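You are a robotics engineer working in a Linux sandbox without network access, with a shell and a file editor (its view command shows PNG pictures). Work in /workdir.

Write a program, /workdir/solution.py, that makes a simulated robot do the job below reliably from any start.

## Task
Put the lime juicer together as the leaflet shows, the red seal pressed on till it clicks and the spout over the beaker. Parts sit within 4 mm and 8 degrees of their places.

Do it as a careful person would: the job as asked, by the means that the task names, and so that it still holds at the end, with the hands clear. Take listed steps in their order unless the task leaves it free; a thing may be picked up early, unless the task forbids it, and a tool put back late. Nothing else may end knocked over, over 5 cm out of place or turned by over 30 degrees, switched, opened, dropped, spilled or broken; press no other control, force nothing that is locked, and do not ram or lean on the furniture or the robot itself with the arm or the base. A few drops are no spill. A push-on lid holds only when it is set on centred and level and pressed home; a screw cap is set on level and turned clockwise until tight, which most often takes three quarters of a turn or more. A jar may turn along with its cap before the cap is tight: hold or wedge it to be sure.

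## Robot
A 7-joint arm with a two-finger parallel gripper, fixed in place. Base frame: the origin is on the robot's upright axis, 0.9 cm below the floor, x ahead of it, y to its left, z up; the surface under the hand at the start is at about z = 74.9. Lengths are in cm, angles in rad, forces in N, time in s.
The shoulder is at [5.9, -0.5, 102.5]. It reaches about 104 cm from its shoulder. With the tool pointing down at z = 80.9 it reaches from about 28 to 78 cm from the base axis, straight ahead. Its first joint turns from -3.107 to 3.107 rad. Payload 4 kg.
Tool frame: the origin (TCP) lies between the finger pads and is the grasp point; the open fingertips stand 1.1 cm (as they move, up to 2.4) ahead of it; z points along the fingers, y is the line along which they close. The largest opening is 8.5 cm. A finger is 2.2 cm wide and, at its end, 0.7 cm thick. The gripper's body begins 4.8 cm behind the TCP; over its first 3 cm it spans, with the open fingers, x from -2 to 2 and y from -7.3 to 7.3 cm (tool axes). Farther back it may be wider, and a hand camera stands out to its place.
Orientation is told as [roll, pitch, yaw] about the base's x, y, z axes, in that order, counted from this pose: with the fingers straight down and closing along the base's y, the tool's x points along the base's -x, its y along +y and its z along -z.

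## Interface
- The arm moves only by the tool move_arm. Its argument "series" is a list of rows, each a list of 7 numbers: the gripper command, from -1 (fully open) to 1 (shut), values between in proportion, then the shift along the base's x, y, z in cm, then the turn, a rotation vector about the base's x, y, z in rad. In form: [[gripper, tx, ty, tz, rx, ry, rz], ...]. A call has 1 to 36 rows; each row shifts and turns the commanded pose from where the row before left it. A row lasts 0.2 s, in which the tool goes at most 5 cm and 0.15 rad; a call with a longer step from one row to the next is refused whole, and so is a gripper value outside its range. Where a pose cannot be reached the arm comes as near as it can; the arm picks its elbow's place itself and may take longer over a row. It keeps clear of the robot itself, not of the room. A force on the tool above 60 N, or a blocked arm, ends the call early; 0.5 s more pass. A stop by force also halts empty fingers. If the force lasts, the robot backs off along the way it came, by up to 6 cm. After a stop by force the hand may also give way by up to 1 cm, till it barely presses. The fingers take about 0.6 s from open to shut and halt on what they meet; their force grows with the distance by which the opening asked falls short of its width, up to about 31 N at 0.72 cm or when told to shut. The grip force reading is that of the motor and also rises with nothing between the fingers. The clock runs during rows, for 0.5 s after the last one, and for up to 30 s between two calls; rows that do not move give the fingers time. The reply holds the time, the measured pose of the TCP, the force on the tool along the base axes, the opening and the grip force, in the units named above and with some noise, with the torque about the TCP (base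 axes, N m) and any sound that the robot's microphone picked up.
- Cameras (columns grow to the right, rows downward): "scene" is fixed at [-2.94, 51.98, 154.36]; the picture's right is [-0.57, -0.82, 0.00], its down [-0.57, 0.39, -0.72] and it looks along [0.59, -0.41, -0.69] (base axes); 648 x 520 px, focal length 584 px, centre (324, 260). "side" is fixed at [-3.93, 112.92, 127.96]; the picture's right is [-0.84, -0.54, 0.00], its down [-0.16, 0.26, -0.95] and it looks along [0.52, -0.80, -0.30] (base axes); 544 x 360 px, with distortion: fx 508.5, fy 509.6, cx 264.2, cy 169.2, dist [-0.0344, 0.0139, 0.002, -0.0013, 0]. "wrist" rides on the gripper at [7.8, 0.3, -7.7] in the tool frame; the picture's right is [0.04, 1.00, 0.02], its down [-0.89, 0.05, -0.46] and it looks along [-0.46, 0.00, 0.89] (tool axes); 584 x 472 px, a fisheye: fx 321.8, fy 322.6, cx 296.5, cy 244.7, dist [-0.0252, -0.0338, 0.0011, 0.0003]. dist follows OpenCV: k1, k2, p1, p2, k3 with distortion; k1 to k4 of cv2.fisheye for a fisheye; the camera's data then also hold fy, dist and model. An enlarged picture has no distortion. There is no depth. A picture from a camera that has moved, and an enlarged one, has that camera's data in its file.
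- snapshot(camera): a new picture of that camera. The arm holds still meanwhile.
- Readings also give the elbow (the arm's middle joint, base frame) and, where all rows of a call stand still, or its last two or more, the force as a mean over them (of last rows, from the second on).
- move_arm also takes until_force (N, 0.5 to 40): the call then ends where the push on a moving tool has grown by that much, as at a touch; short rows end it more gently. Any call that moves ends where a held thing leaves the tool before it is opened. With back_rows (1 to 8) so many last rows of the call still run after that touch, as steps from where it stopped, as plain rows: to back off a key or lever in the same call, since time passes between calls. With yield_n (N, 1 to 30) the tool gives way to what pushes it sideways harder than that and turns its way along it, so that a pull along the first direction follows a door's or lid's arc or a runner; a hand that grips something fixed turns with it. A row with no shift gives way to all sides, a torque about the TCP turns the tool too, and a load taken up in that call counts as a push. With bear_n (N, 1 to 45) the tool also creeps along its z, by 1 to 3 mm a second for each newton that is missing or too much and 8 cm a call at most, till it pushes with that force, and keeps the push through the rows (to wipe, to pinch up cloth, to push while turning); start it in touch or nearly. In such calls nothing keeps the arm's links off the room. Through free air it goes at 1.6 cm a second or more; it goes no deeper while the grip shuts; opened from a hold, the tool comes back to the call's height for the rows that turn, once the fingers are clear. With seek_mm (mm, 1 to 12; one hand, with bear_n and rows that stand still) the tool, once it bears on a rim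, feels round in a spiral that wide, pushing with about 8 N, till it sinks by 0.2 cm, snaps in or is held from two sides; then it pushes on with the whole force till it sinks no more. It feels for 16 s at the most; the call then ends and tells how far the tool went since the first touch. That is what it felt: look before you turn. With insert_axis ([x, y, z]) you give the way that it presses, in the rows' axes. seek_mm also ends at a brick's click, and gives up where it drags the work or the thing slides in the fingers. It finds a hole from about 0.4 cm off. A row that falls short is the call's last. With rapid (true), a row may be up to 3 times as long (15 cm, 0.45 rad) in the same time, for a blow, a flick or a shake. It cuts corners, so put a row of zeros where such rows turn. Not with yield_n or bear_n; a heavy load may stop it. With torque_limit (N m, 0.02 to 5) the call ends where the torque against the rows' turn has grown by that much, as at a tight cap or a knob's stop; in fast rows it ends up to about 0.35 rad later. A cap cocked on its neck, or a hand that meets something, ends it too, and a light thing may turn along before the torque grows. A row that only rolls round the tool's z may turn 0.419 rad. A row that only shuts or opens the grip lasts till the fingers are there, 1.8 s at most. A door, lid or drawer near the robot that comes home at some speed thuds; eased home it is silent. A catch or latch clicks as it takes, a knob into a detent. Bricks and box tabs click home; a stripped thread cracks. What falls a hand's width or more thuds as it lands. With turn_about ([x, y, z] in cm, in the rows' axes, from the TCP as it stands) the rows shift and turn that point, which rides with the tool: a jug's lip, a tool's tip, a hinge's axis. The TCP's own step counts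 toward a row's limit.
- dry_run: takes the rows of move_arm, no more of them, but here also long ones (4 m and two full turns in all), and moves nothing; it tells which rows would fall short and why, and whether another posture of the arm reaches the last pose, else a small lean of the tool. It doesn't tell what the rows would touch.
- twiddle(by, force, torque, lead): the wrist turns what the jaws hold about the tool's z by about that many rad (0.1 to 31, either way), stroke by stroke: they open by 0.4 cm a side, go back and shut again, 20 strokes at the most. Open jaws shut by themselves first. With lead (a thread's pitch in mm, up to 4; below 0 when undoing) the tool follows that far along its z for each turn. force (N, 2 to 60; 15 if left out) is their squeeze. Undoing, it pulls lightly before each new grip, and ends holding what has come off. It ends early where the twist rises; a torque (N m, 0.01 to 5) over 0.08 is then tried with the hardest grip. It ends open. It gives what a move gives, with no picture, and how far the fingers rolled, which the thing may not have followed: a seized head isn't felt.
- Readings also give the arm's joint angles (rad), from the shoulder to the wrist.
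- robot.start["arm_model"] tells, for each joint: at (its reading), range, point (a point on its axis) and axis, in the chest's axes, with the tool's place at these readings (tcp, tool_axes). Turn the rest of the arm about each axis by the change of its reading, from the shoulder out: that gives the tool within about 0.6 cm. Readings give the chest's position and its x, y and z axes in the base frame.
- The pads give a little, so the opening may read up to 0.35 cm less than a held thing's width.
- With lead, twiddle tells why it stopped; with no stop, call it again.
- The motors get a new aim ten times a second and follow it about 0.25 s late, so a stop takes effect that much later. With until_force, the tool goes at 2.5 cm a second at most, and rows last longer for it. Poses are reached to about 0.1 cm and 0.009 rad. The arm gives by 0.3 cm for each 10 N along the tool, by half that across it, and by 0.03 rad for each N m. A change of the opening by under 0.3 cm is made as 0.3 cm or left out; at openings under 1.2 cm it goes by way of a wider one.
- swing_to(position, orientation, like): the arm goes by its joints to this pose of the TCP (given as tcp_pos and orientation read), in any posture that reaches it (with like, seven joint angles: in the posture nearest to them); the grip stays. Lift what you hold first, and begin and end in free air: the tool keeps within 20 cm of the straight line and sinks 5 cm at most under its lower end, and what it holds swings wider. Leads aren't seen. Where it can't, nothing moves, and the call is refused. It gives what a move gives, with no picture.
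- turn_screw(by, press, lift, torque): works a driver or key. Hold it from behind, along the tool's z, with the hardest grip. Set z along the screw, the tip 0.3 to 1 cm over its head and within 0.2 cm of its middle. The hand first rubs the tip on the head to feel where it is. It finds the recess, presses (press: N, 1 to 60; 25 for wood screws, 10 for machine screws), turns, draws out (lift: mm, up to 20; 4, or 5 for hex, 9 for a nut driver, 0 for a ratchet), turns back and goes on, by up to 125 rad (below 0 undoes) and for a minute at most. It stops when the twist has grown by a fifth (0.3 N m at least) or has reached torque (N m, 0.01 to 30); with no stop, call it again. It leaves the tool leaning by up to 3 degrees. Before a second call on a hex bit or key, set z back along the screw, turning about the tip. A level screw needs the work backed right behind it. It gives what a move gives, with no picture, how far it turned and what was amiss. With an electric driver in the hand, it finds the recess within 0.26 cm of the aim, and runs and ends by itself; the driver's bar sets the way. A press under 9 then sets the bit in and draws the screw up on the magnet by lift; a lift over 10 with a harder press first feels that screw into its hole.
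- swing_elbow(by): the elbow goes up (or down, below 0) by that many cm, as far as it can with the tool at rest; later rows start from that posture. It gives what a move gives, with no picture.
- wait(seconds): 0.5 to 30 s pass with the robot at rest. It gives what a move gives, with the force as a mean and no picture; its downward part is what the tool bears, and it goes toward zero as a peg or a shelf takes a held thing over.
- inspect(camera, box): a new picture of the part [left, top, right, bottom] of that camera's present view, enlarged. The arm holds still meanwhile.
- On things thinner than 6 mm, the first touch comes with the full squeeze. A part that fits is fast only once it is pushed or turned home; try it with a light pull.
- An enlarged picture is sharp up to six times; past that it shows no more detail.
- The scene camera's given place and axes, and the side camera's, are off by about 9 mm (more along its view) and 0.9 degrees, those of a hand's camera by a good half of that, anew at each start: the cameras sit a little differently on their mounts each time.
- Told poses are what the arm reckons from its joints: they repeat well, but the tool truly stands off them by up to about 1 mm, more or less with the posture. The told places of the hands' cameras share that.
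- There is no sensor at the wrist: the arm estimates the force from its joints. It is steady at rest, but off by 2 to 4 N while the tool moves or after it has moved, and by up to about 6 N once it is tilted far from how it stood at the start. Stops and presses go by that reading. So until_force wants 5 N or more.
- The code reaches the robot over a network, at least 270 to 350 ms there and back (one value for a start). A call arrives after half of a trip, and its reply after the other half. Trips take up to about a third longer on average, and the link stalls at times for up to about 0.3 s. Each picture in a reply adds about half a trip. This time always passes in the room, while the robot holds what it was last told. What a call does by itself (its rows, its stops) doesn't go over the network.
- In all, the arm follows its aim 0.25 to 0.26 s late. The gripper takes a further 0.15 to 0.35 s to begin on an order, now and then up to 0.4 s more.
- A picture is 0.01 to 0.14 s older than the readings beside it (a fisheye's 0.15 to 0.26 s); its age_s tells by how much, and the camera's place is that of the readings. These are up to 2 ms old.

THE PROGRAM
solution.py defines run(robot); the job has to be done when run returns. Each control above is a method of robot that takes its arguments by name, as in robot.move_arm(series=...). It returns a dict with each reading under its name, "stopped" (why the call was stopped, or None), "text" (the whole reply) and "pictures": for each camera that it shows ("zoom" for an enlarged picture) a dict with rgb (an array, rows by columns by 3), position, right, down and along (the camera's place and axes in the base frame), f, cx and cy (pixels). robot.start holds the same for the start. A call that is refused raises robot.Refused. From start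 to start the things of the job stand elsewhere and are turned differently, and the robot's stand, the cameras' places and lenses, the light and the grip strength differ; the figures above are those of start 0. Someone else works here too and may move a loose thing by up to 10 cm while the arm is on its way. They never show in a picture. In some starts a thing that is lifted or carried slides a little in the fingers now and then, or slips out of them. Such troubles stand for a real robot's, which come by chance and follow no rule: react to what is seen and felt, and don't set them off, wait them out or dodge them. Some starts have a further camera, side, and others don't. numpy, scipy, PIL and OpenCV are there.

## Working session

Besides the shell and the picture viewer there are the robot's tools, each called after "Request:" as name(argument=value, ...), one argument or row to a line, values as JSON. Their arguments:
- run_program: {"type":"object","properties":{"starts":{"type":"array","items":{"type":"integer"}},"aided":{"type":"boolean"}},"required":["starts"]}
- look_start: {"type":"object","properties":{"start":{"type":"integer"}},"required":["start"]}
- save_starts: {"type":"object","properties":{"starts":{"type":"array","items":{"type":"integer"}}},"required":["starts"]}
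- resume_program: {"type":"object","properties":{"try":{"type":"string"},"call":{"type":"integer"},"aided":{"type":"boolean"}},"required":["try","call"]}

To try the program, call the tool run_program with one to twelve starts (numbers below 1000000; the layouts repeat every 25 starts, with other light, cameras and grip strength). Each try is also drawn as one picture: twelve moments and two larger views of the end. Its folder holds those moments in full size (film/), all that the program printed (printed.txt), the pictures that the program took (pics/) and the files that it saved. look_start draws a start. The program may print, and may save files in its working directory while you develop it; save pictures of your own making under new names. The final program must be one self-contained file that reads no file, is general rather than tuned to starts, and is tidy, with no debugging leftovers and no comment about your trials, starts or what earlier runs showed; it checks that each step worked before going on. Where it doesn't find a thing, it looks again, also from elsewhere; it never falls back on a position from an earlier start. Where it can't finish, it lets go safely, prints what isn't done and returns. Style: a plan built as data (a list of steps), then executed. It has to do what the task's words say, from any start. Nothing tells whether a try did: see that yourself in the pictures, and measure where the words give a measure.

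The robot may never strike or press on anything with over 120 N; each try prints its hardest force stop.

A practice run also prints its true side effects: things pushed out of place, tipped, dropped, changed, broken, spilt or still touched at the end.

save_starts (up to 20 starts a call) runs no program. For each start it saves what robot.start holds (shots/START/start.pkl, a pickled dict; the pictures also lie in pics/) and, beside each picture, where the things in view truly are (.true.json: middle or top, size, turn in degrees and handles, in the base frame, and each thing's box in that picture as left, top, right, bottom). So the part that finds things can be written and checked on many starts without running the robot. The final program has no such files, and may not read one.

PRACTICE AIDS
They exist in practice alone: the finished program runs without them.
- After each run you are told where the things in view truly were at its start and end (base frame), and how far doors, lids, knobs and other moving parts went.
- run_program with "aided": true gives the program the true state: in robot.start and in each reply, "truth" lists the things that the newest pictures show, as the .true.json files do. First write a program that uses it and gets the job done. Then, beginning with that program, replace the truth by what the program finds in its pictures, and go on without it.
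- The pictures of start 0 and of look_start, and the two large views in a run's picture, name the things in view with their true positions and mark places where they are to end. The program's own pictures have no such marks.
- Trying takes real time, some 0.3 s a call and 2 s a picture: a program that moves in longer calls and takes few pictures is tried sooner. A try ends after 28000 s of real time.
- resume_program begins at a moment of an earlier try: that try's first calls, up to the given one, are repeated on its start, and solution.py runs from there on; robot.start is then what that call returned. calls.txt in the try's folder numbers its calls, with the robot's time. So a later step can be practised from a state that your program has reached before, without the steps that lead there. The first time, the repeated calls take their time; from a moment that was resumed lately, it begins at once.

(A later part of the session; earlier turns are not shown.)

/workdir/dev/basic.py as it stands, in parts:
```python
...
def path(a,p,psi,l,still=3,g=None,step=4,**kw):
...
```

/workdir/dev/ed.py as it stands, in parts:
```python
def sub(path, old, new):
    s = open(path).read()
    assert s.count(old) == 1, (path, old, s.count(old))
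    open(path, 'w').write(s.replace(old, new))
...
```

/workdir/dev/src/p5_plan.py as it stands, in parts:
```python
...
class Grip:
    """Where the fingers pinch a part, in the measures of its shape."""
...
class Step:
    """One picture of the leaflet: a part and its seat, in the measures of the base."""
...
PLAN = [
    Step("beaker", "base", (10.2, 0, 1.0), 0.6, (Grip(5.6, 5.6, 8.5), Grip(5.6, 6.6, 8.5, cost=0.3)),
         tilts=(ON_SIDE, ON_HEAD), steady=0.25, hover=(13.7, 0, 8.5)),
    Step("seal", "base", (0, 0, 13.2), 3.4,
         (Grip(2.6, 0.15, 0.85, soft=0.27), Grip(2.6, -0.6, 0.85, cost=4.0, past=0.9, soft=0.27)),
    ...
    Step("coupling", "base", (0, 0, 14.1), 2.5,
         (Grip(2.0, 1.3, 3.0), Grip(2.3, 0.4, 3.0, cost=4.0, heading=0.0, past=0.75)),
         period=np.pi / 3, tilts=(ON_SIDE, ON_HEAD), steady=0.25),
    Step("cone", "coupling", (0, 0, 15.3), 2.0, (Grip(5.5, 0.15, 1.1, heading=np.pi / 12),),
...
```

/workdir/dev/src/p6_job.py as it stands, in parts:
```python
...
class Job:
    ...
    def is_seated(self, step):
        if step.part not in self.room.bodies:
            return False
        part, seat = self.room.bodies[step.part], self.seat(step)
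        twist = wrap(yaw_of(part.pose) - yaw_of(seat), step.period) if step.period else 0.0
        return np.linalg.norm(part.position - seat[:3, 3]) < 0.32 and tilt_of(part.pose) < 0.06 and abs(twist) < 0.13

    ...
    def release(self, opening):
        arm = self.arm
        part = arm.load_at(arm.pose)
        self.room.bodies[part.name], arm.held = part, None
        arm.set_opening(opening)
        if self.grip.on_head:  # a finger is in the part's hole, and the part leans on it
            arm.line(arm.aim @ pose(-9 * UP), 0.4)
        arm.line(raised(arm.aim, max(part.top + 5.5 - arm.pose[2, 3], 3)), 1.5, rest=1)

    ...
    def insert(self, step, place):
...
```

```bash
cd /workdir && sed -n 1,405p dev/src/p1_shapes.py
```

```text
"""Puts the lime juicer together as its leaflet shows.

The hand camera finds each thing by matching its edges to a model of its shape.
Each step of PLAN picks one part, measures how it sits in the fingers, sets it
on its seat and looks whether it sits there. Units: cm, rad, N.
"""
from contextlib import suppress
from dataclasses import dataclass, replace
from functools import cache
from itertools import product

import cv2
import numpy as np
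from numpy.linalg import inv as inverse
from scipy.ndimage import gaussian_filter1d
from scipy.spatial.transform import Rotation

# ---------------------------------------------------------------- poses

UP = np.array([0.0, 0.0, 1.0])
FLIP = np.diag([1.0, -1.0, -1.0])
FAR = 4.0  # clearances are counted up to this distance


def pose(position=(0, 0, 0), turn=(0, 0, 0)):
    """4 x 4 matrix from a position and a rotation vector."""
    matrix = np.eye(4)
    matrix[:3, :3] = Rotation.from_rotvec(turn).as_matrix()
    matrix[:3, 3] = position
    return matrix


def spin(angle):
    return pose(turn=UP * angle)


def raised(matrix, height):
    return pose(UP * height) @ matrix


def apply(matrix, points):
    return points @ matrix[:3, :3].T + matrix[:3, 3]


def unapply(matrix, points):
    return (points - matrix[:3, 3]) @ matrix[:3, :3]


def unit(vectors):
    return vectors / (np.linalg.norm(vectors, axis=-1, keepdims=True) + 1e-12)


def wrap(angle, period=2 * np.pi):
    return (angle + period / 2) % period - period / 2


def yaw_of(matrix):
    return np.arctan2(matrix[1, 0], matrix[0, 0])


def tilt_of(matrix):
    return np.arccos(np.clip(matrix[2, 2], -1, 1))


def turn_between(start, end):
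    return Rotation.from_matrix(end[:3, :3] @ start[:3, :3].T).as_rotvec()


def between(start, end, share):
    matrix = pose(turn=share * turn_between(start, end)) @ start
    matrix[:3, 3] = (start + share * (end - start))[:3, 3]
    return matrix


def hand_pose(position, heading, lean, roll=0.0):
    """Tool pose with the camera's side toward `heading` and the fingers leaning that way."""
    matrix = pose(position)
    matrix[:3, :3] = Rotation.from_euler("ZYX", [heading, -lean, roll]).as_matrix() @ FLIP
    return matrix


def hand_angles(matrix):
    """Heading, lean and roll of a tool pose."""
    return Rotation.from_matrix(matrix[:3, :3] @ FLIP).as_euler("ZYX") * [1, -1, 1]


def toward(heading):
    return np.array([np.cos(heading), np.sin(heading), 0.0])


def circle(radius, height, angles):
    return np.c_[radius * np.cos(angles), radius * np.sin(angles), np.full(len(angles), height)]


# ---------------------------------------------------------------- shapes
# An edge sample is four vectors: its point, its tangent and the two faces that leave it.


def line_samples(start, end, face_a, face_b):
    count = int(np.clip(np.linalg.norm(end - start) / 0.22, 1, 14))
    share = (np.arange(count)[:, None] + 0.5) / count
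    return np.stack(np.broadcast_arrays(start + share * (end - start), unit(end - start), face_a, face_b), 1)


class Round:
    """A closed profile of (radius, height) corners, swept round an upright axis."""

    CELL = 0.02

    def __init__(self, profile, at=(0, 0), notch=0.0, smooth=(), opaque=True):
        self.profile = np.array(profile, float)
        self.at = np.array([*at, 0.0])
        self.notch, self.smooth, self.opaque = notch, smooth, opaque
        self.origin = np.array([-0.2, self.profile[:, 1].min() - FAR])
        columns, rows = ((self.profile.max(0) + FAR - self.origin) / self.CELL).astype(int)
        corners = np.where((self.profile == 0) & [True, False], self.origin, self.profile)
        section = np.zeros((rows, columns), np.uint8)
        cv2.fillPoly(section, [np.round((corners - self.origin) / self.CELL).astype(np.int32)], 1)
        self.core = cv2.erode(section, np.ones((5, 5), np.uint8)) > 0
        with_underside = np.maximum.accumulate(section[::-1])[::-1]
        self.gaps = [cv2.distanceTransform(1 - cells, cv2.DIST_L2, 5) * self.CELL for cells in (section, with_underside)]

    def radius(self, x, y):
        radius = np.hypot(x, y)
        return np.where(x > radius * np.cos(self.notch), 99, radius) if self.notch else radius

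    def look_up(self, table, points):
        radius = self.radius(points[..., 0] - self.at[0], points[..., 1] - self.at[1])
        column = np.clip((radius - self.origin[0]) / self.CELL + 0.5, 0, table.shape[1] - 1)
        row = np.clip((points[..., 2] - self.origin[1]) / self.CELL + 0.5, 0, table.shape[0] - 1)
        return table[row.astype(int), column.astype(int)]

    def contains(self, points):
        return self.look_up(self.core, points)

    def gap(self, points, upright):
        """Distance to the solid and, if it is upright, to the space right under it."""
        return self.look_up(self.gaps[upright], points)

    def corners(self):
        return zip(np.roll(self.profile, 1, 0), self.profile, np.roll(self.profile, -1, 0))

    def edges(self, eye):
        eye = eye - self.at
        for index, (before, here, after) in enumerate(self.corners()):
            if here[0] > 0:
                count = int(np.clip(here[0] * 22, 20, 72))
                angles = self.notch + (np.arange(count) + 0.5) / count * 2 * (np.pi - self.notch)
                if index in self.smooth:  # a rounded corner shows only where the surface turns away from the eye
                    facing = [(circle(rise, -run, angles) * (eye - circle(*here, angles))).sum(1) > 0
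                              for run, rise in (here - before, after - here)]
                    angles = angles[facing[0] != facing[1]]
                ring = circle(*here, angles)
                yield np.stack([ring + self.at, circle(1, 0, angles + np.pi / 2),
                                circle(*before, angles) - ring, circle(*after, angles) - ring], 1)
            run, rise = after - here
            if abs(rise) < 0.25 or here[0] + after[0] == 0 or index in self.smooth:
                continue
            grazing = (here[0] - run / rise * (here[1] - eye[2])) / (np.hypot(*eye[:2]) + 1e-9)
            sides = [self.notch, -self.notch] if self.notch else []
            if abs(grazing) < 1:
                sides += list(np.arctan2(eye[1], eye[0]) + np.arccos(grazing) * np.array([1, -1]))
            for start, end in zip(circle(*here, np.array(sides)), circle(*after, np.array(sides))):
                inward = -start * [1, 1, 0]
                yield line_samples(start + self.at, end + self.at, inward, inward)


class Hexagon(Round):
    """The profile's radius is the distance to the flats, one of which faces +x."""

    def radius(self, x, y):
        return np.maximum(abs(x), 0.5 * abs(x) + 0.866 * abs(y))

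    def outline(self, radius, height):
        return circle(radius / 0.866, height, np.radians(np.arange(30, 390, 60)))

    def edges(self, eye):
        for corners in self.corners():
            if corners[1][0] == 0:
                continue
            before, here, after = (self.outline(*corner) + self.at for corner in corners)
            for k in range(-1, len(here) - 1):
                faces = [(other[k] + other[k + 1] - here[k] - here[k + 1]) / 2 for other in (before, after)]
                yield line_samples(here[k], here[k + 1], *faces)
                if abs(after[k, 2] - here[k, 2]) > 0.25:
                    yield line_samples(here[k], after[k], here[k - 1] - here[k], here[k + 1] - here[k])


class Block(Hexagon):
    """A box that is longer along x than along y."""

    def __init__(self, x, y, z):
        half = (y[1] - y[0]) / 2
        self.stretch = (x[1] - x[0]) / 2 - half
        super().__init__([(0, z[0]), (half, z[0]), (half, z[1]), (0, z[1])], (np.mean(x), np.mean(y)))

    def radius(self, x, y):
        return np.maximum(abs(x) - self.stretch, abs(y))

    def outline(self, radius, height):
        return np.array([[1, 1, 1], [-1, 1, 1], [-1, -1, 1], [1, -1, 1]]) * [radius + self.stretch, radius, height]


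class Ribs(Round):
    """Twelve ribs whose crests follow the profile, one of them toward +x."""

    def radius(self, x, y):
        return np.hypot(x, y) / (1 - 0.17 * abs(np.sin(6 * np.arctan2(y, x))))

    def edges(self, eye):
        angles = np.arange(12) * np.pi / 6
        for _, here, after in self.corners():
            if here[0] * after[0] > 0:
                crests = circle(*here, angles)
                grooves = [circle(0.85 * here[0], here[1], angles + side * np.pi / 12) - crests for side in (1, -1)]
                for rib in zip(crests, circle(*after, angles), *grooves):
                    yield line_samples(*rib)


class Card:
    """The leaflet: a card that stands on the y axis and leans toward +x."""

    HALF, DEPTH, HEIGHT = 21.5, 18.6, 27.2
    opaque = True

    def __init__(self):
        self.slope = np.array([self.DEPTH, 0, self.HEIGHT])
        self.across = np.array([0, self.HALF, 0])
        self.normal = unit(np.array([-self.HEIGHT, 0, self.DEPTH]))

    def gap(self, points, upright=True):
        return np.maximum.reduce([points @ self.normal, abs(points[..., 1]) - self.HALF,
                                  points[..., 2] - self.HEIGHT, points[..., 0] - self.DEPTH])

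    def contains(self, points):
        return self.gap(points) < -0.3

    def edges(self, eye):
        corners = [self.across, -self.across, self.slope - self.across, self.slope + self.across]
        for k in range(-2, 2):
            face = corners[k + 2] - corners[k + 1]
            yield line_samples(corners[k], corners[k + 1], face, face)


class Shape:
    """A thing at its nominal size, standing on z = 0. `repeat` is the turn after which it looks the same."""

    def __init__(self, *solids, repeat=0.0):
        self.solids, self.repeat = solids, repeat
        self.points = self.edges(np.array([0, 0, 99.0]))[:, 0]
        self.low, self.high = self.points.min(0), self.points.max(0)
        self.radius, self.height = self.high[1], self.high[2]

    def edges(self, eye):
        return np.concatenate([samples for solid in self.solids for samples in solid.edges(eye)])


SHAPES = {
    "base": Shape(
        Round([(0, 0), (6.8, 0), (6.8, 1.3), (6.57, 1.38), (6.57, 12), (1.4, 12), (1.4, 13.15), (0, 13.15)]),
        Round([(6.15, 12), (6.58, 12), (6.58, 13.4), (6.3, 13.4), (6.15, 13.2)], notch=0.188),
        Hexagon([(0, 13.15), (0.5, 13.15), (0.5, 16.3), (0.33, 16.6), (0, 16.6)]),
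        Block((4, 14), (-3.8, 3.8), (0, 0.8)),
        Round([(2.95, 0.8), (3.4, 0.8), (3.4, 1.5), (3.1, 1.6), (2.95, 1.42)], at=(10.2, 0)),
        repeat=2 * np.pi),
    "beaker": Shape(Round([(0, 0.05), (2.8, 0.05), (2.8, 8.5), (2.67, 8.5), (2.67, 0.3), (0, 0.3)])),
    "seal": Shape(Round([(0.63, 0.08), (1.3, 0.08), (1.3, 0.79), (1.2, 0.9), (0.735, 0.9), (0.63, 0.79)])),
    "bowl": Shape(
        Round([(1.55, 0.12), (6, 0.12), (6, 4.17), (5.7, 4.17), (5.7, 0.4), (1.85, 0.4), (1.85, 2.58), (1.55, 2.58)]),
        Block((5.9, 9.38), (-0.95, 0.95), (0.2, 0.45)),
        Block((5.9, 9.38), (0.73, 0.95), (0.45, 1.35)),
        Block((5.9, 9.38), (-0.95, -0.73), (0.45, 1.35)),
        repeat=2 * np.pi),
    "sieve": Shape(Round([(2.1, 0.04), (5.5, 0.04), (5.55, 1.72), (5.99, 1.72), (5.99, 1.97), (5.58, 1.97),
                          (5.56, 2.95), (5.47, 3.1), (5.35, 3.1), (5.25, 0.2), (2.1, 0.2)])),
    "coupling": Shape(Hexagon([(0.535, 0.05), (1, 0.05), (1, 3), (0.85, 3.2), (0.535, 3.2)]), repeat=np.pi / 3),
    "cone": Shape(
        Round([(0, 0.03), (2.8, 0.03), (2.8, 1.05), (2.25, 1.97), (1.85, 2.9), (1.2, 3.87), (0, 4.5)],
              smooth=(2, 3, 4, 5)),
        Ribs([(0, 1.1), (2.8, 1.1), (2.63, 1.97), (2.21, 2.9), (1.43, 3.87), (0.4, 4.5), (0, 4.5)]),
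        repeat=np.pi / 6),
    "guard": Shape(Round([(5.7, 0.08), (6, 0.08), (6, 4.93), (5.7, 4.93)], opaque=False)),
    "lid": Shape(Round([(0, 0), (5.55, 0), (5.55, 0.65), (6.1, 0.65), (6.1, 0.96), (1.09, 1.38), (1.09, 2.6),
                        (1.29, 2.6), (1.29, 3.38), (1.15, 3.5), (0, 3.5)])),
    "leaflet": Shape(Card(), repeat=2 * np.pi),
}


@dataclass
class Body:
    """A shape at its place in the base frame."""

    name: str
    pose: np.ndarray
    scale: float

    @property
    def shape(self):
        return SHAPES[self.name]

    @property
    def position(self):
        return self.pose[:3, 3]

    @property
    def height(self):
        return self.shape.height * self.scale

    @property
    def top(self):
        return self.points[:, 2].max()

    @property
    def middle(self):
        return self.to_world(UP * self.shape.height / 2)

    @property
    def points(self):
        return self.to_world(self.shape.points)

    def at(self, matrix):
        return replace(self, pose=matrix)

    def moved(self, change):
        return self.at(change @ self.pose)

    def flipped(self):
        return self.at(self.pose @ pose(UP * self.height, (np.pi, 0, 0)))

    def to_world(self, points):
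        return apply(self.pose, points * self.scale)

    def to_local(self, points):
        return unapply(self.pose, points) / self.scale

    def edges(self, eye):
        samples = self.shape.edges(self.to_local(eye)) * self.scale @ self.pose[:3, :3].T
        samples[:, 0] += self.position
        return samples

    def gap(self, points):
        """Distance of each point from the body, FAR at the most."""
        local, upright = self.to_local(points), bool(tilt_of(self.pose) < 1)
        near = ((local > self.shape.low - [FAR, FAR, 99]) & (local < self.shape.high + FAR)).all(-1)
        gaps = np.full(near.shape, FAR)
        gaps[near] = np.minimum.reduce([solid.gap(local[near], upright) for solid in self.shape.solids]) * self.scale
        return np.minimum(gaps, FAR)

    def hides(self, points, eye):
        """Which of the points lie behind the body, seen from the eye."""
        local = self.to_local(points)
        rays = unit(self.to_local(eye) - local)
        enter, leave = ray_spans(local, rays, self.shape.low - 0.1, self.shape.high + 0.1)
        hidden = leave > enter
        if hidden.any():
            stride = 1.0 if self.name == "leaflet" else 0.07
            steps = enter[hidden, None] + np.arange(0.04, (leave - enter)[hidden].max() + stride, stride)
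            walk = (local[hidden, None] + steps[..., None] * rays[hidden, None]).astype(np.float32)
            hidden[hidden] = sum(solid.contains(walk).any(1) for solid in self.shape.solids if solid.opaque) > 0
        return hidden


def ray_spans(starts, rays, low, high):
    """Where each ray enters and leaves a box; it misses if it leaves first."""
    rays = np.where(abs(rays) < 1e-9, 1e-9, rays)
    first, second = (low - starts) / rays, (high - starts) / rays
    return np.maximum(np.minimum(first, second).max(-1), 0), np.maximum(first, second).min(-1)


# ---------------------------------------------------------------- the hand

FULL_OPENING = 8.5
PAD_HALF_WIDTH = 1.1
LENS = np.array([8.1, 0.0, -7.7])  # about where the hand camera is, in the tool frame
HOUSING = [((-2, -4.3, -7.8), (2, 4.3, -4.8)), ((-3.9, -4.3, -14), (3.9, 4.3, -7.8)),
           ((-5.8, -2.5, -13.5), (-3.6, 2.5, -8.8)), ((4.5, -2.2, -13.2), (10.6, 2.2, -7.2)),
           ((3.9, -4.7, -18.5), (7.5, 4.7, -13.5)), ((-4.3, -4.3, -34), (4.3, 4.3, -14))]


def fingertip(opening):
    """How far the fingertips stand ahead of the TCP; the fingers swing on links."""
    return np.sqrt(5.75 ** 2 - (opening / 2 - 0.57) ** 2) - 3.3


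def finger_boxes(opening):
    """Boxes (low, high) in the tool frame that hold the pads, the fingers and their links."""
    half, tip = opening / 2, fingertip(opening)
    pieces = [(1.1, half, half + 0.72, tip - 3.75, tip),
              (1.1, half + 0.72, half + 1.35, tip - 3.75, tip - 0.6),
              (1.95, half, half + 2.2, tip - 4.5, tip - 3.75),
              (1.95, max(half - 1.2, 0), half + 3.1, tip - 5.7, tip - 4.5),
              (1.95, 0, min(half + 4.4, 7.3), tip - 7, tip - 5.7),
              (1.95, 0, 7.0, -9.5, tip - 7)]
    return [((-x, min(side * inner, side * outer), back), (x, max(side * inner, side * outer), front))
            for x, inner, outer, back, front in pieces for side in (1, -1)]


def box_points(boxes, spacing):
    """Points on the faces of the boxes."""
    clouds = []
    for low, high in boxes:
        axes = [np.linspace(a, b, int(np.ceil((b - a) / spacing)) + 1) for a, b in zip(low, high)]
        grid = np.stack(np.meshgrid(*axes), -1).reshape(-1, 3)
        clouds.append(grid[(np.isclose(grid, low) | np.isclose(grid, high)).any(1)])
    return np.concatenate(clouds)
```

```bash
cd /workdir && cat dev/t_flip.py dev/ed.py && cat dev/exp_slip.py && cat dev/exp_flip.py
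```

```text
import sys; sys.path.insert(0,'/workdir/dev')
from tools import *
from t_lying import FakeRobot
import json
def scene(n):
    arm=Arm(FakeRobot(n)); room=Room(arm)
    T={}
    for f in glob.glob('/workdir/shots/%d/**/*.true.json'%n,recursive=True):
        J=json.load(open(f)); J=J['things'] if isinstance(J,dict) else J
        for t in J: T[t['name'].split()[-1]]=t
    room.bodies=truths(T); room.table=room.bodies['base'].position[2]; room.scale=room.bodies['base'].scale
    room.outline=cv2.convexHull(np.float32(np.concatenate([b.points[:,:2] for b in room.others()])))
    return arm,room
if __name__=='__main__':
  for n in range(6):
    for name in ('sieve','bowl'):
        arm,room=scene(n); step=[s for s in PLAN if s.part==name][0]
        if name not in room.bodies: continue
        part=room.bodies[name]=room.bodies[name].flipped(); t=time.time()
        g=best_grasp(room,step,part)
        print(n,name,part.middle.round(0),g and ('cost %.1f'%g.cost,g.pick.opening,arm.to_polar(part.pose@spin(g.pick.turn)@g.hold).round(2)),'%.1fs'%(time.time()-t),end=' ')
        if g:
            arm.held=room.bodies.pop(name).at(inverse(g.hold)); arm.reading=dict(arm.reading,grip_width=g.grip.width*part.scale); t=time.time()
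            try:
                r=best_rest(room,step,g.grip); print('rest',arm.to_polar(r[0]).round(2),'tilt %.2f'%tilt_of(arm.load_at(r[0]).pose),r[1],end=' ')
            except Trouble as e: print(e,end=' ')
        print('%.1fs'%(time.time()-t))
def sub(path, old, new):
    s = open(path).read()
    assert s.count(old) == 1, (path, old, s.count(old))
    open(path, 'w').write(s.replace(old, new))
def cut(path, start, end, new):
    """replace from start marker up to (not including) end marker"""
    s = open(path).read()
    assert s.count(start) == 1, (path, start, s.count(start))
    a = s.index(start); b = s.index(end, a + 1) if end else len(s)
    open(path, 'w').write(s[:a] + new + s[b:])
p1, p2, p3, p4, p5, p6 = ['/workdir/dev/src/' + n for n in ('p1_shapes.py', 'p2_vision.py', 'p3_search.py', 'p4_arm.py', 'p5_plan.py', 'p6_job.py')]
# ---- experiment: the whole job, with each part let go once somewhere on its way
DROPS = {'beaker', 'seal', 'bowl', 'sieve', 'coupling', 'cone', 'guard', 'lid'}

_travel = Room.travel
def travel(room, goal):
    arm = room.arm
    if not (arm.held and arm.held.name in DROPS): return _travel(room, goal)
    DROPS.remove(arm.held.name); rng = np.random.default_rng(int(abs(arm.pose[0, 3]) * 1000))
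    poses = [m for leg in room._best_route(goal) if leg for m in leg + leg[-1:]][:33]
    k = int(rng.integers(0, max(len(poses), 1))); w = arm.opening
    trail = [arm.aim, *poses[:k + 3]] + [poses[:k + 3][-1]] * 3
    rows = [[arm.command if i < k else max(1 - 2 * (w + .8) / 8.5, -1), *(b - a)[:3, 3], *turn_between(a, b)] for i, (a, b) in enumerate(zip(trail, trail[1:]))]
    arm.robot.move_arm(series=np.array(rows).tolist()); arm.aim = trail[-1]; dbg('DROP', arm.held.name, k, len(poses))
    r = dict(arm.robot.move_arm(series=[[arm.command, 0, 0, 0, 0, 0, 0]] * 5)); r['stopped'] = 'the held thing left the tool'; arm._note(r)
Room.travel = travel
# ---- experiment: turn flat parts on their heads, then let the job right them
FLIPS = ['bowl', 'sieve', 'lid']
def flip(job, step):
    arm, room, eyes = job.arm, job.room, job.eyes
    view = eyes.look_at(room.bodies[step.part], 22); arm.raise_elbow(); eyes.locate(step.part, [view], doubt(0.4, yaw=0.2)); part = eyes.find_turn(step.part, view)
    grip = [g for g in step.grips if not g.on_head][-1]
    holds = [(hold_on(part, grip, h, lean, side), lean) for lean in (-.6, -.5, -.4) for h in (np.arange(12) * np.pi / 6 if step.period else [0]) for side in (1, -1)]
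    reach, hold, lean = min([(best_reach(room, part, grip, h, step.period), h, l) for h, l in holds], key=lambda o: o[0].cost + 10 * o[2])
    if reach.cost == np.inf: dbg('FLIP no grasp'); return False
    job.pick(part, Grasp(grip, hold, reach, Reach(), 0), view)
    pts, w = hand_points(4.0)
    for place in room.free_places(part)[:200:4]:
        for h in (1.3, -1.3, 0.9, -0.9, 1.7, -1.7):
            h += arm.bearing(place); tool = hand_pose(place + 7.3 * UP + 5 * toward(h), h, 1.5); back = pose(-13 * toward(h) + 2 * UP) @ tool
            if arm.strain([tool, back, raised(tool, 8)]).max() < 1.5 and all(room.clearance(apply(t, pts)) > 1 and room.clearance(arm.forearm(t)) > 1 for t in (tool, back)) and room.clearance(arm.load_at(tool).points) > 1:
                room.travel(raised(tool, 8)); arm.ease(tool); arm.held = None; arm.set_opening(arm.opening + 1.5); arm.line(back, .5); arm.line(raised(back, 12)); return True
    job.put_down(step); dbg('FLIP no place'); return False
def _run(robot):
    job = Job(robot); arm, room, eyes = job.arm, job.room, job.eyes
    for _ in range(3):
        try: eyes.survey(); break
        except Trouble: job.back_off()
    for step in [s for s in PLAN if s.part in FLIPS]:
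        try:
            if not flip(job, step): continue
        except Trouble: pass
        for k in range(3):
            try:
                job.recover(step); dbg('DROP', step.part, 'tilt', TRUTH[step.part]['tilt']); t = TRUTH[step.part]['tilt']
                job.fetch(step); job.put_down(step); print(step.part, 'righted from', t, 'attempt', k); break
            except Trouble as e: print(step.part, str(e)[:60])
```

```bash
cd /workdir && python - <<'E'
import sys; sys.path.insert(0,'dev')
from ed import *
sub(p5,'''    Step("beaker", "base", (10.2, 0, 1.0), 0.6, (Grip(5.6, 5.6, 8.5), Grip(5.6, 6.6, 8.5, cost=0.3)),
''','''    Step("beaker", "base", (10.2, 0, 1.0), 0.6,
         (Grip(5.6, 5.6, 8.5), Grip(5.6, 6.6, 8.5, cost=0.3), Grip(5.6, 4.6, 8.5, on_head=True)),
''')
sub(p5,'''         (Grip(2.0, 1.3, 3.0), Grip(2.3, 0.4, 3.0, cost=4.0, heading=0.0, past=0.75)),
''','''         (Grip(2.0, 1.3, 3.0), Grip(2.3, 0.4, 3.0, cost=4.0, heading=0.0, past=0.75),
          Grip(2.0, 1.0, 3.1, past=0.9, on_head=True)),
''')
sub(p6,'< 0.32 and tilt_of','< 0.3 and tilt_of')
sub(p6,'''  # a finger is in the part's hole, and the part leans on it''','''  # a finger may be in the part's hole, with the part leaning on it''')
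E
sed -i "s/for name in ('sieve','bowl'):/for name in sys.argv[1:]:/; s/range(6)/range(12)/" dev/t_flip.py; python dev/t_flip.py coupling beaker
```

```text
0 coupling [ 70. -21.  76.] ('cost 2.1', 3.2, array([-0.33, 66.4 , 78.44,  0.85,  0.72, -0.  ])) 0.0s rest [-0.27 54.19 77.89 -1.04 -0.75  0.  ] tilt 1.67 3.2 0.3s
0 beaker [50. -0. 79.] ('cost 1.5', 7.5, array([-0.01, 44.42, 81.35,  1.63,  1.1 ,  0.  ])) 0.1s rest [ 0.27 49.72 78.26  1.03 -0.4   0.  ] tilt 1.64 7.5 0.2s
1 coupling [41. 10. 75.] ('cost 2.4', 3.9, array([ 0.32, 36.48, 77.18, -1.84,  0.87,  0.  ])) 0.0s rest [-0.24 53.62 76.9  -1.07 -0.6   0.  ] tilt 1.67 3.9 0.2s
1 beaker [40. -7. 78.] ('cost 2.0', 7.4, array([-0.2 , 35.03, 80.34,  1.79,  0.95,  0.  ])) 0.0s rest [-0.16 34.37 77.13 -1.14 -0.55  0.  ] tilt 1.64 7.4 0.2s
2 coupling [52. -2. 75.] ('cost 1.9', 3.9, array([-0.02, 46.34, 76.47, -1.57,  0.87,  0.  ])) 0.0s rest [ 0.07 48.26 76.2  -1.38 -0.6   0.  ] tilt 1.67 3.1 0.2s
2 beaker [42. -1. 77.] ('cost 2.1', 7.4, array([-0.02, 35.68, 79.63, -1.98,  0.95, -0.  ])) 0.0s rest [-0.26 64.03 76.42  1.57 -0.55 -0.  ] tilt 1.64 7.4 0.3s
3 coupling [ 55. -34.  75.] ('cost 1.5', 3.9, array([-0.63, 59.3 , 76.85,  1.14,  1.02,  0.  ])) 0.0s rest [-0.4  52.19 76.85 -0.91 -0.45  0.  ] tilt 1.67 3.9 0.2s
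3 beaker [ 65. -30.  78.] ('cost 0.9', 7.3, array([-0.47, 65.96, 79.95,  1.34,  1.1 , -0.  ])) 0.0s rest [-0.45 53.41 76.96 -1.12 -0.4   0.  ] tilt 1.64 7.3 0.3s
4 coupling [ 52. -24.  76.] ('cost 1.9', 3.2, array([-0.51, 51.04, 77.81,  1.41,  0.95,  0.  ])) 0.0s rest [ 0.16 52.88 77.48  0.89 -0.55  0.  ] tilt 1.64 4.0 0.2s
4 beaker [ 46. -19.  79.] ('cost 1.5', 7.6, array([-0.45, 44.6 , 80.89,  1.61,  1.1 ,  0.  ])) 0.1s rest [ 0.18 52.71 77.78  1.13 -0.4   0.  ] tilt 1.64 7.6 0.2s
5 coupling [ 48. -19.  75.] ('cost 1.5', 3.9, array([-0.39, 46.07, 76.84, -1.5 ,  1.1 ,  0.  ])) 0.0s rest [-0.48 52.05 76.9  -0.83 -0.4   0.  ] tilt 1.64 3.9 0.2s
5 beaker [ 40. -25.  78.] ('cost 1.6', 7.3, array([-0.64, 41.94, 80.09, -1.54,  1.1 , -0.  ])) 0.1s rest [-0.47 56.1  77.08 -1.1  -0.4   0.  ] tilt 1.64 7.3 0.2s
6 coupling [46.  8. 75.] ('cost 1.7', 3.9, array([ 0.23, 40.96, 76.15, -1.63,  1.1 ,  0.  ])) 0.0s rest [ 0.48 51.99 76.2  -1.   -0.4  -0.  ] tilt 1.64 3.9 0.3s
6 beaker [ 46. -14.  77.] ('cost 1.6', 7.4, array([-0.34, 42.26, 79.45,  1.65,  1.1 ,  0.  ])) 0.1s rest [ 0.47 53.34 76.41 -1.   -0.4  -0.  ] tilt 1.64 7.4 0.3s
7 coupling [ 34. -27.  77.] ('cost 1.9', 4.0, array([-0.82, 38.67, 78.32,  1.62,  0.95,  0.  ])) 0.0s rest [-0.39 52.28 78.08  0.91 -0.55  0.  ] tilt 1.64 4.0 0.2s
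7 beaker [35.  3. 79.] ('cost 2.8', 7.6, array([ 0.09, 29.55, 81.84,  1.64,  0.72, -0.  ])) 0.0s rest [-0.48 51.79 78.56 -1.09 -0.75  0.  ] tilt 1.67 7.6 0.2s
8 coupling [ 79. -10.  75.] ('cost 1.8', 3.9, array([-0.11, 73.11, 76.86, -1.31,  1.02,  0.  ])) 0.0s rest [ 0.08 52.31 76.86  0.97 -0.45  0.  ] tilt 1.67 3.1 0.2s
8 beaker [ 47. -15.  78.] ('cost 1.6', 7.3, array([-0.36, 43.23, 79.99,  1.58,  1.1 ,  0.  ])) 0.1s rest [ 0.1  68.15 76.98 -1.41 -0.4   0.  ] tilt 1.64 7.3 0.2s
9 coupling [ 42. -13.  75.] ('cost 3.1', 4.0, array([-0.37, 39.11, 76.81,  1.96,  0.65,  0.  ])) 0.1s no place to put the coupling down 1.6s
9 beaker [ 38. -30.  77.] ('cost 1.5', 7.6, array([-0.75, 44.24, 79.71,  1.67,  1.1 , -0.  ])) 0.1s rest [-0.73 45.03 76.59  1.   -0.4  -0.  ] tilt 1.64 7.6 0.2s
10 coupling [ 47. -13.  76.] ('cost 1.6', 3.9, array([-0.27, 42.98, 77.24, -1.62,  1.1 ,  0.  ])) 0.0s rest [-0.23 51.5  77.3   1.28 -0.4   0.  ] tilt 1.64 3.9 0.2s
10 beaker [ 49. -23.  78.] ('cost 1.4', 7.3, array([-0.51, 48.64, 80.49,  1.75,  1.1 ,  0.  ])) 0.0s rest [-0.04 41.75 77.48 -1.01 -0.4  -0.  ] tilt 1.64 7.3 0.2s
11 coupling [49. 18. 75.] ('cost 1.9', 3.2, array([ 0.43, 47.61, 76.81, -2.02,  1.02,  0.  ])) 0.0s rest [ 0.62 51.78 76.77  0.95 -0.45 -0.  ] tilt 1.67 4.0 0.2s
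11 beaker [ 44. -14.  78.] ('cost 1.7', 7.6, array([-0.35, 40.5 , 80.11,  1.93,  1.1 , -0.  ])) 0.1s rest [-0.35 50.93 76.99 -0.96 -0.4   0.  ] tilt 1.64 7.6 0.3s
```

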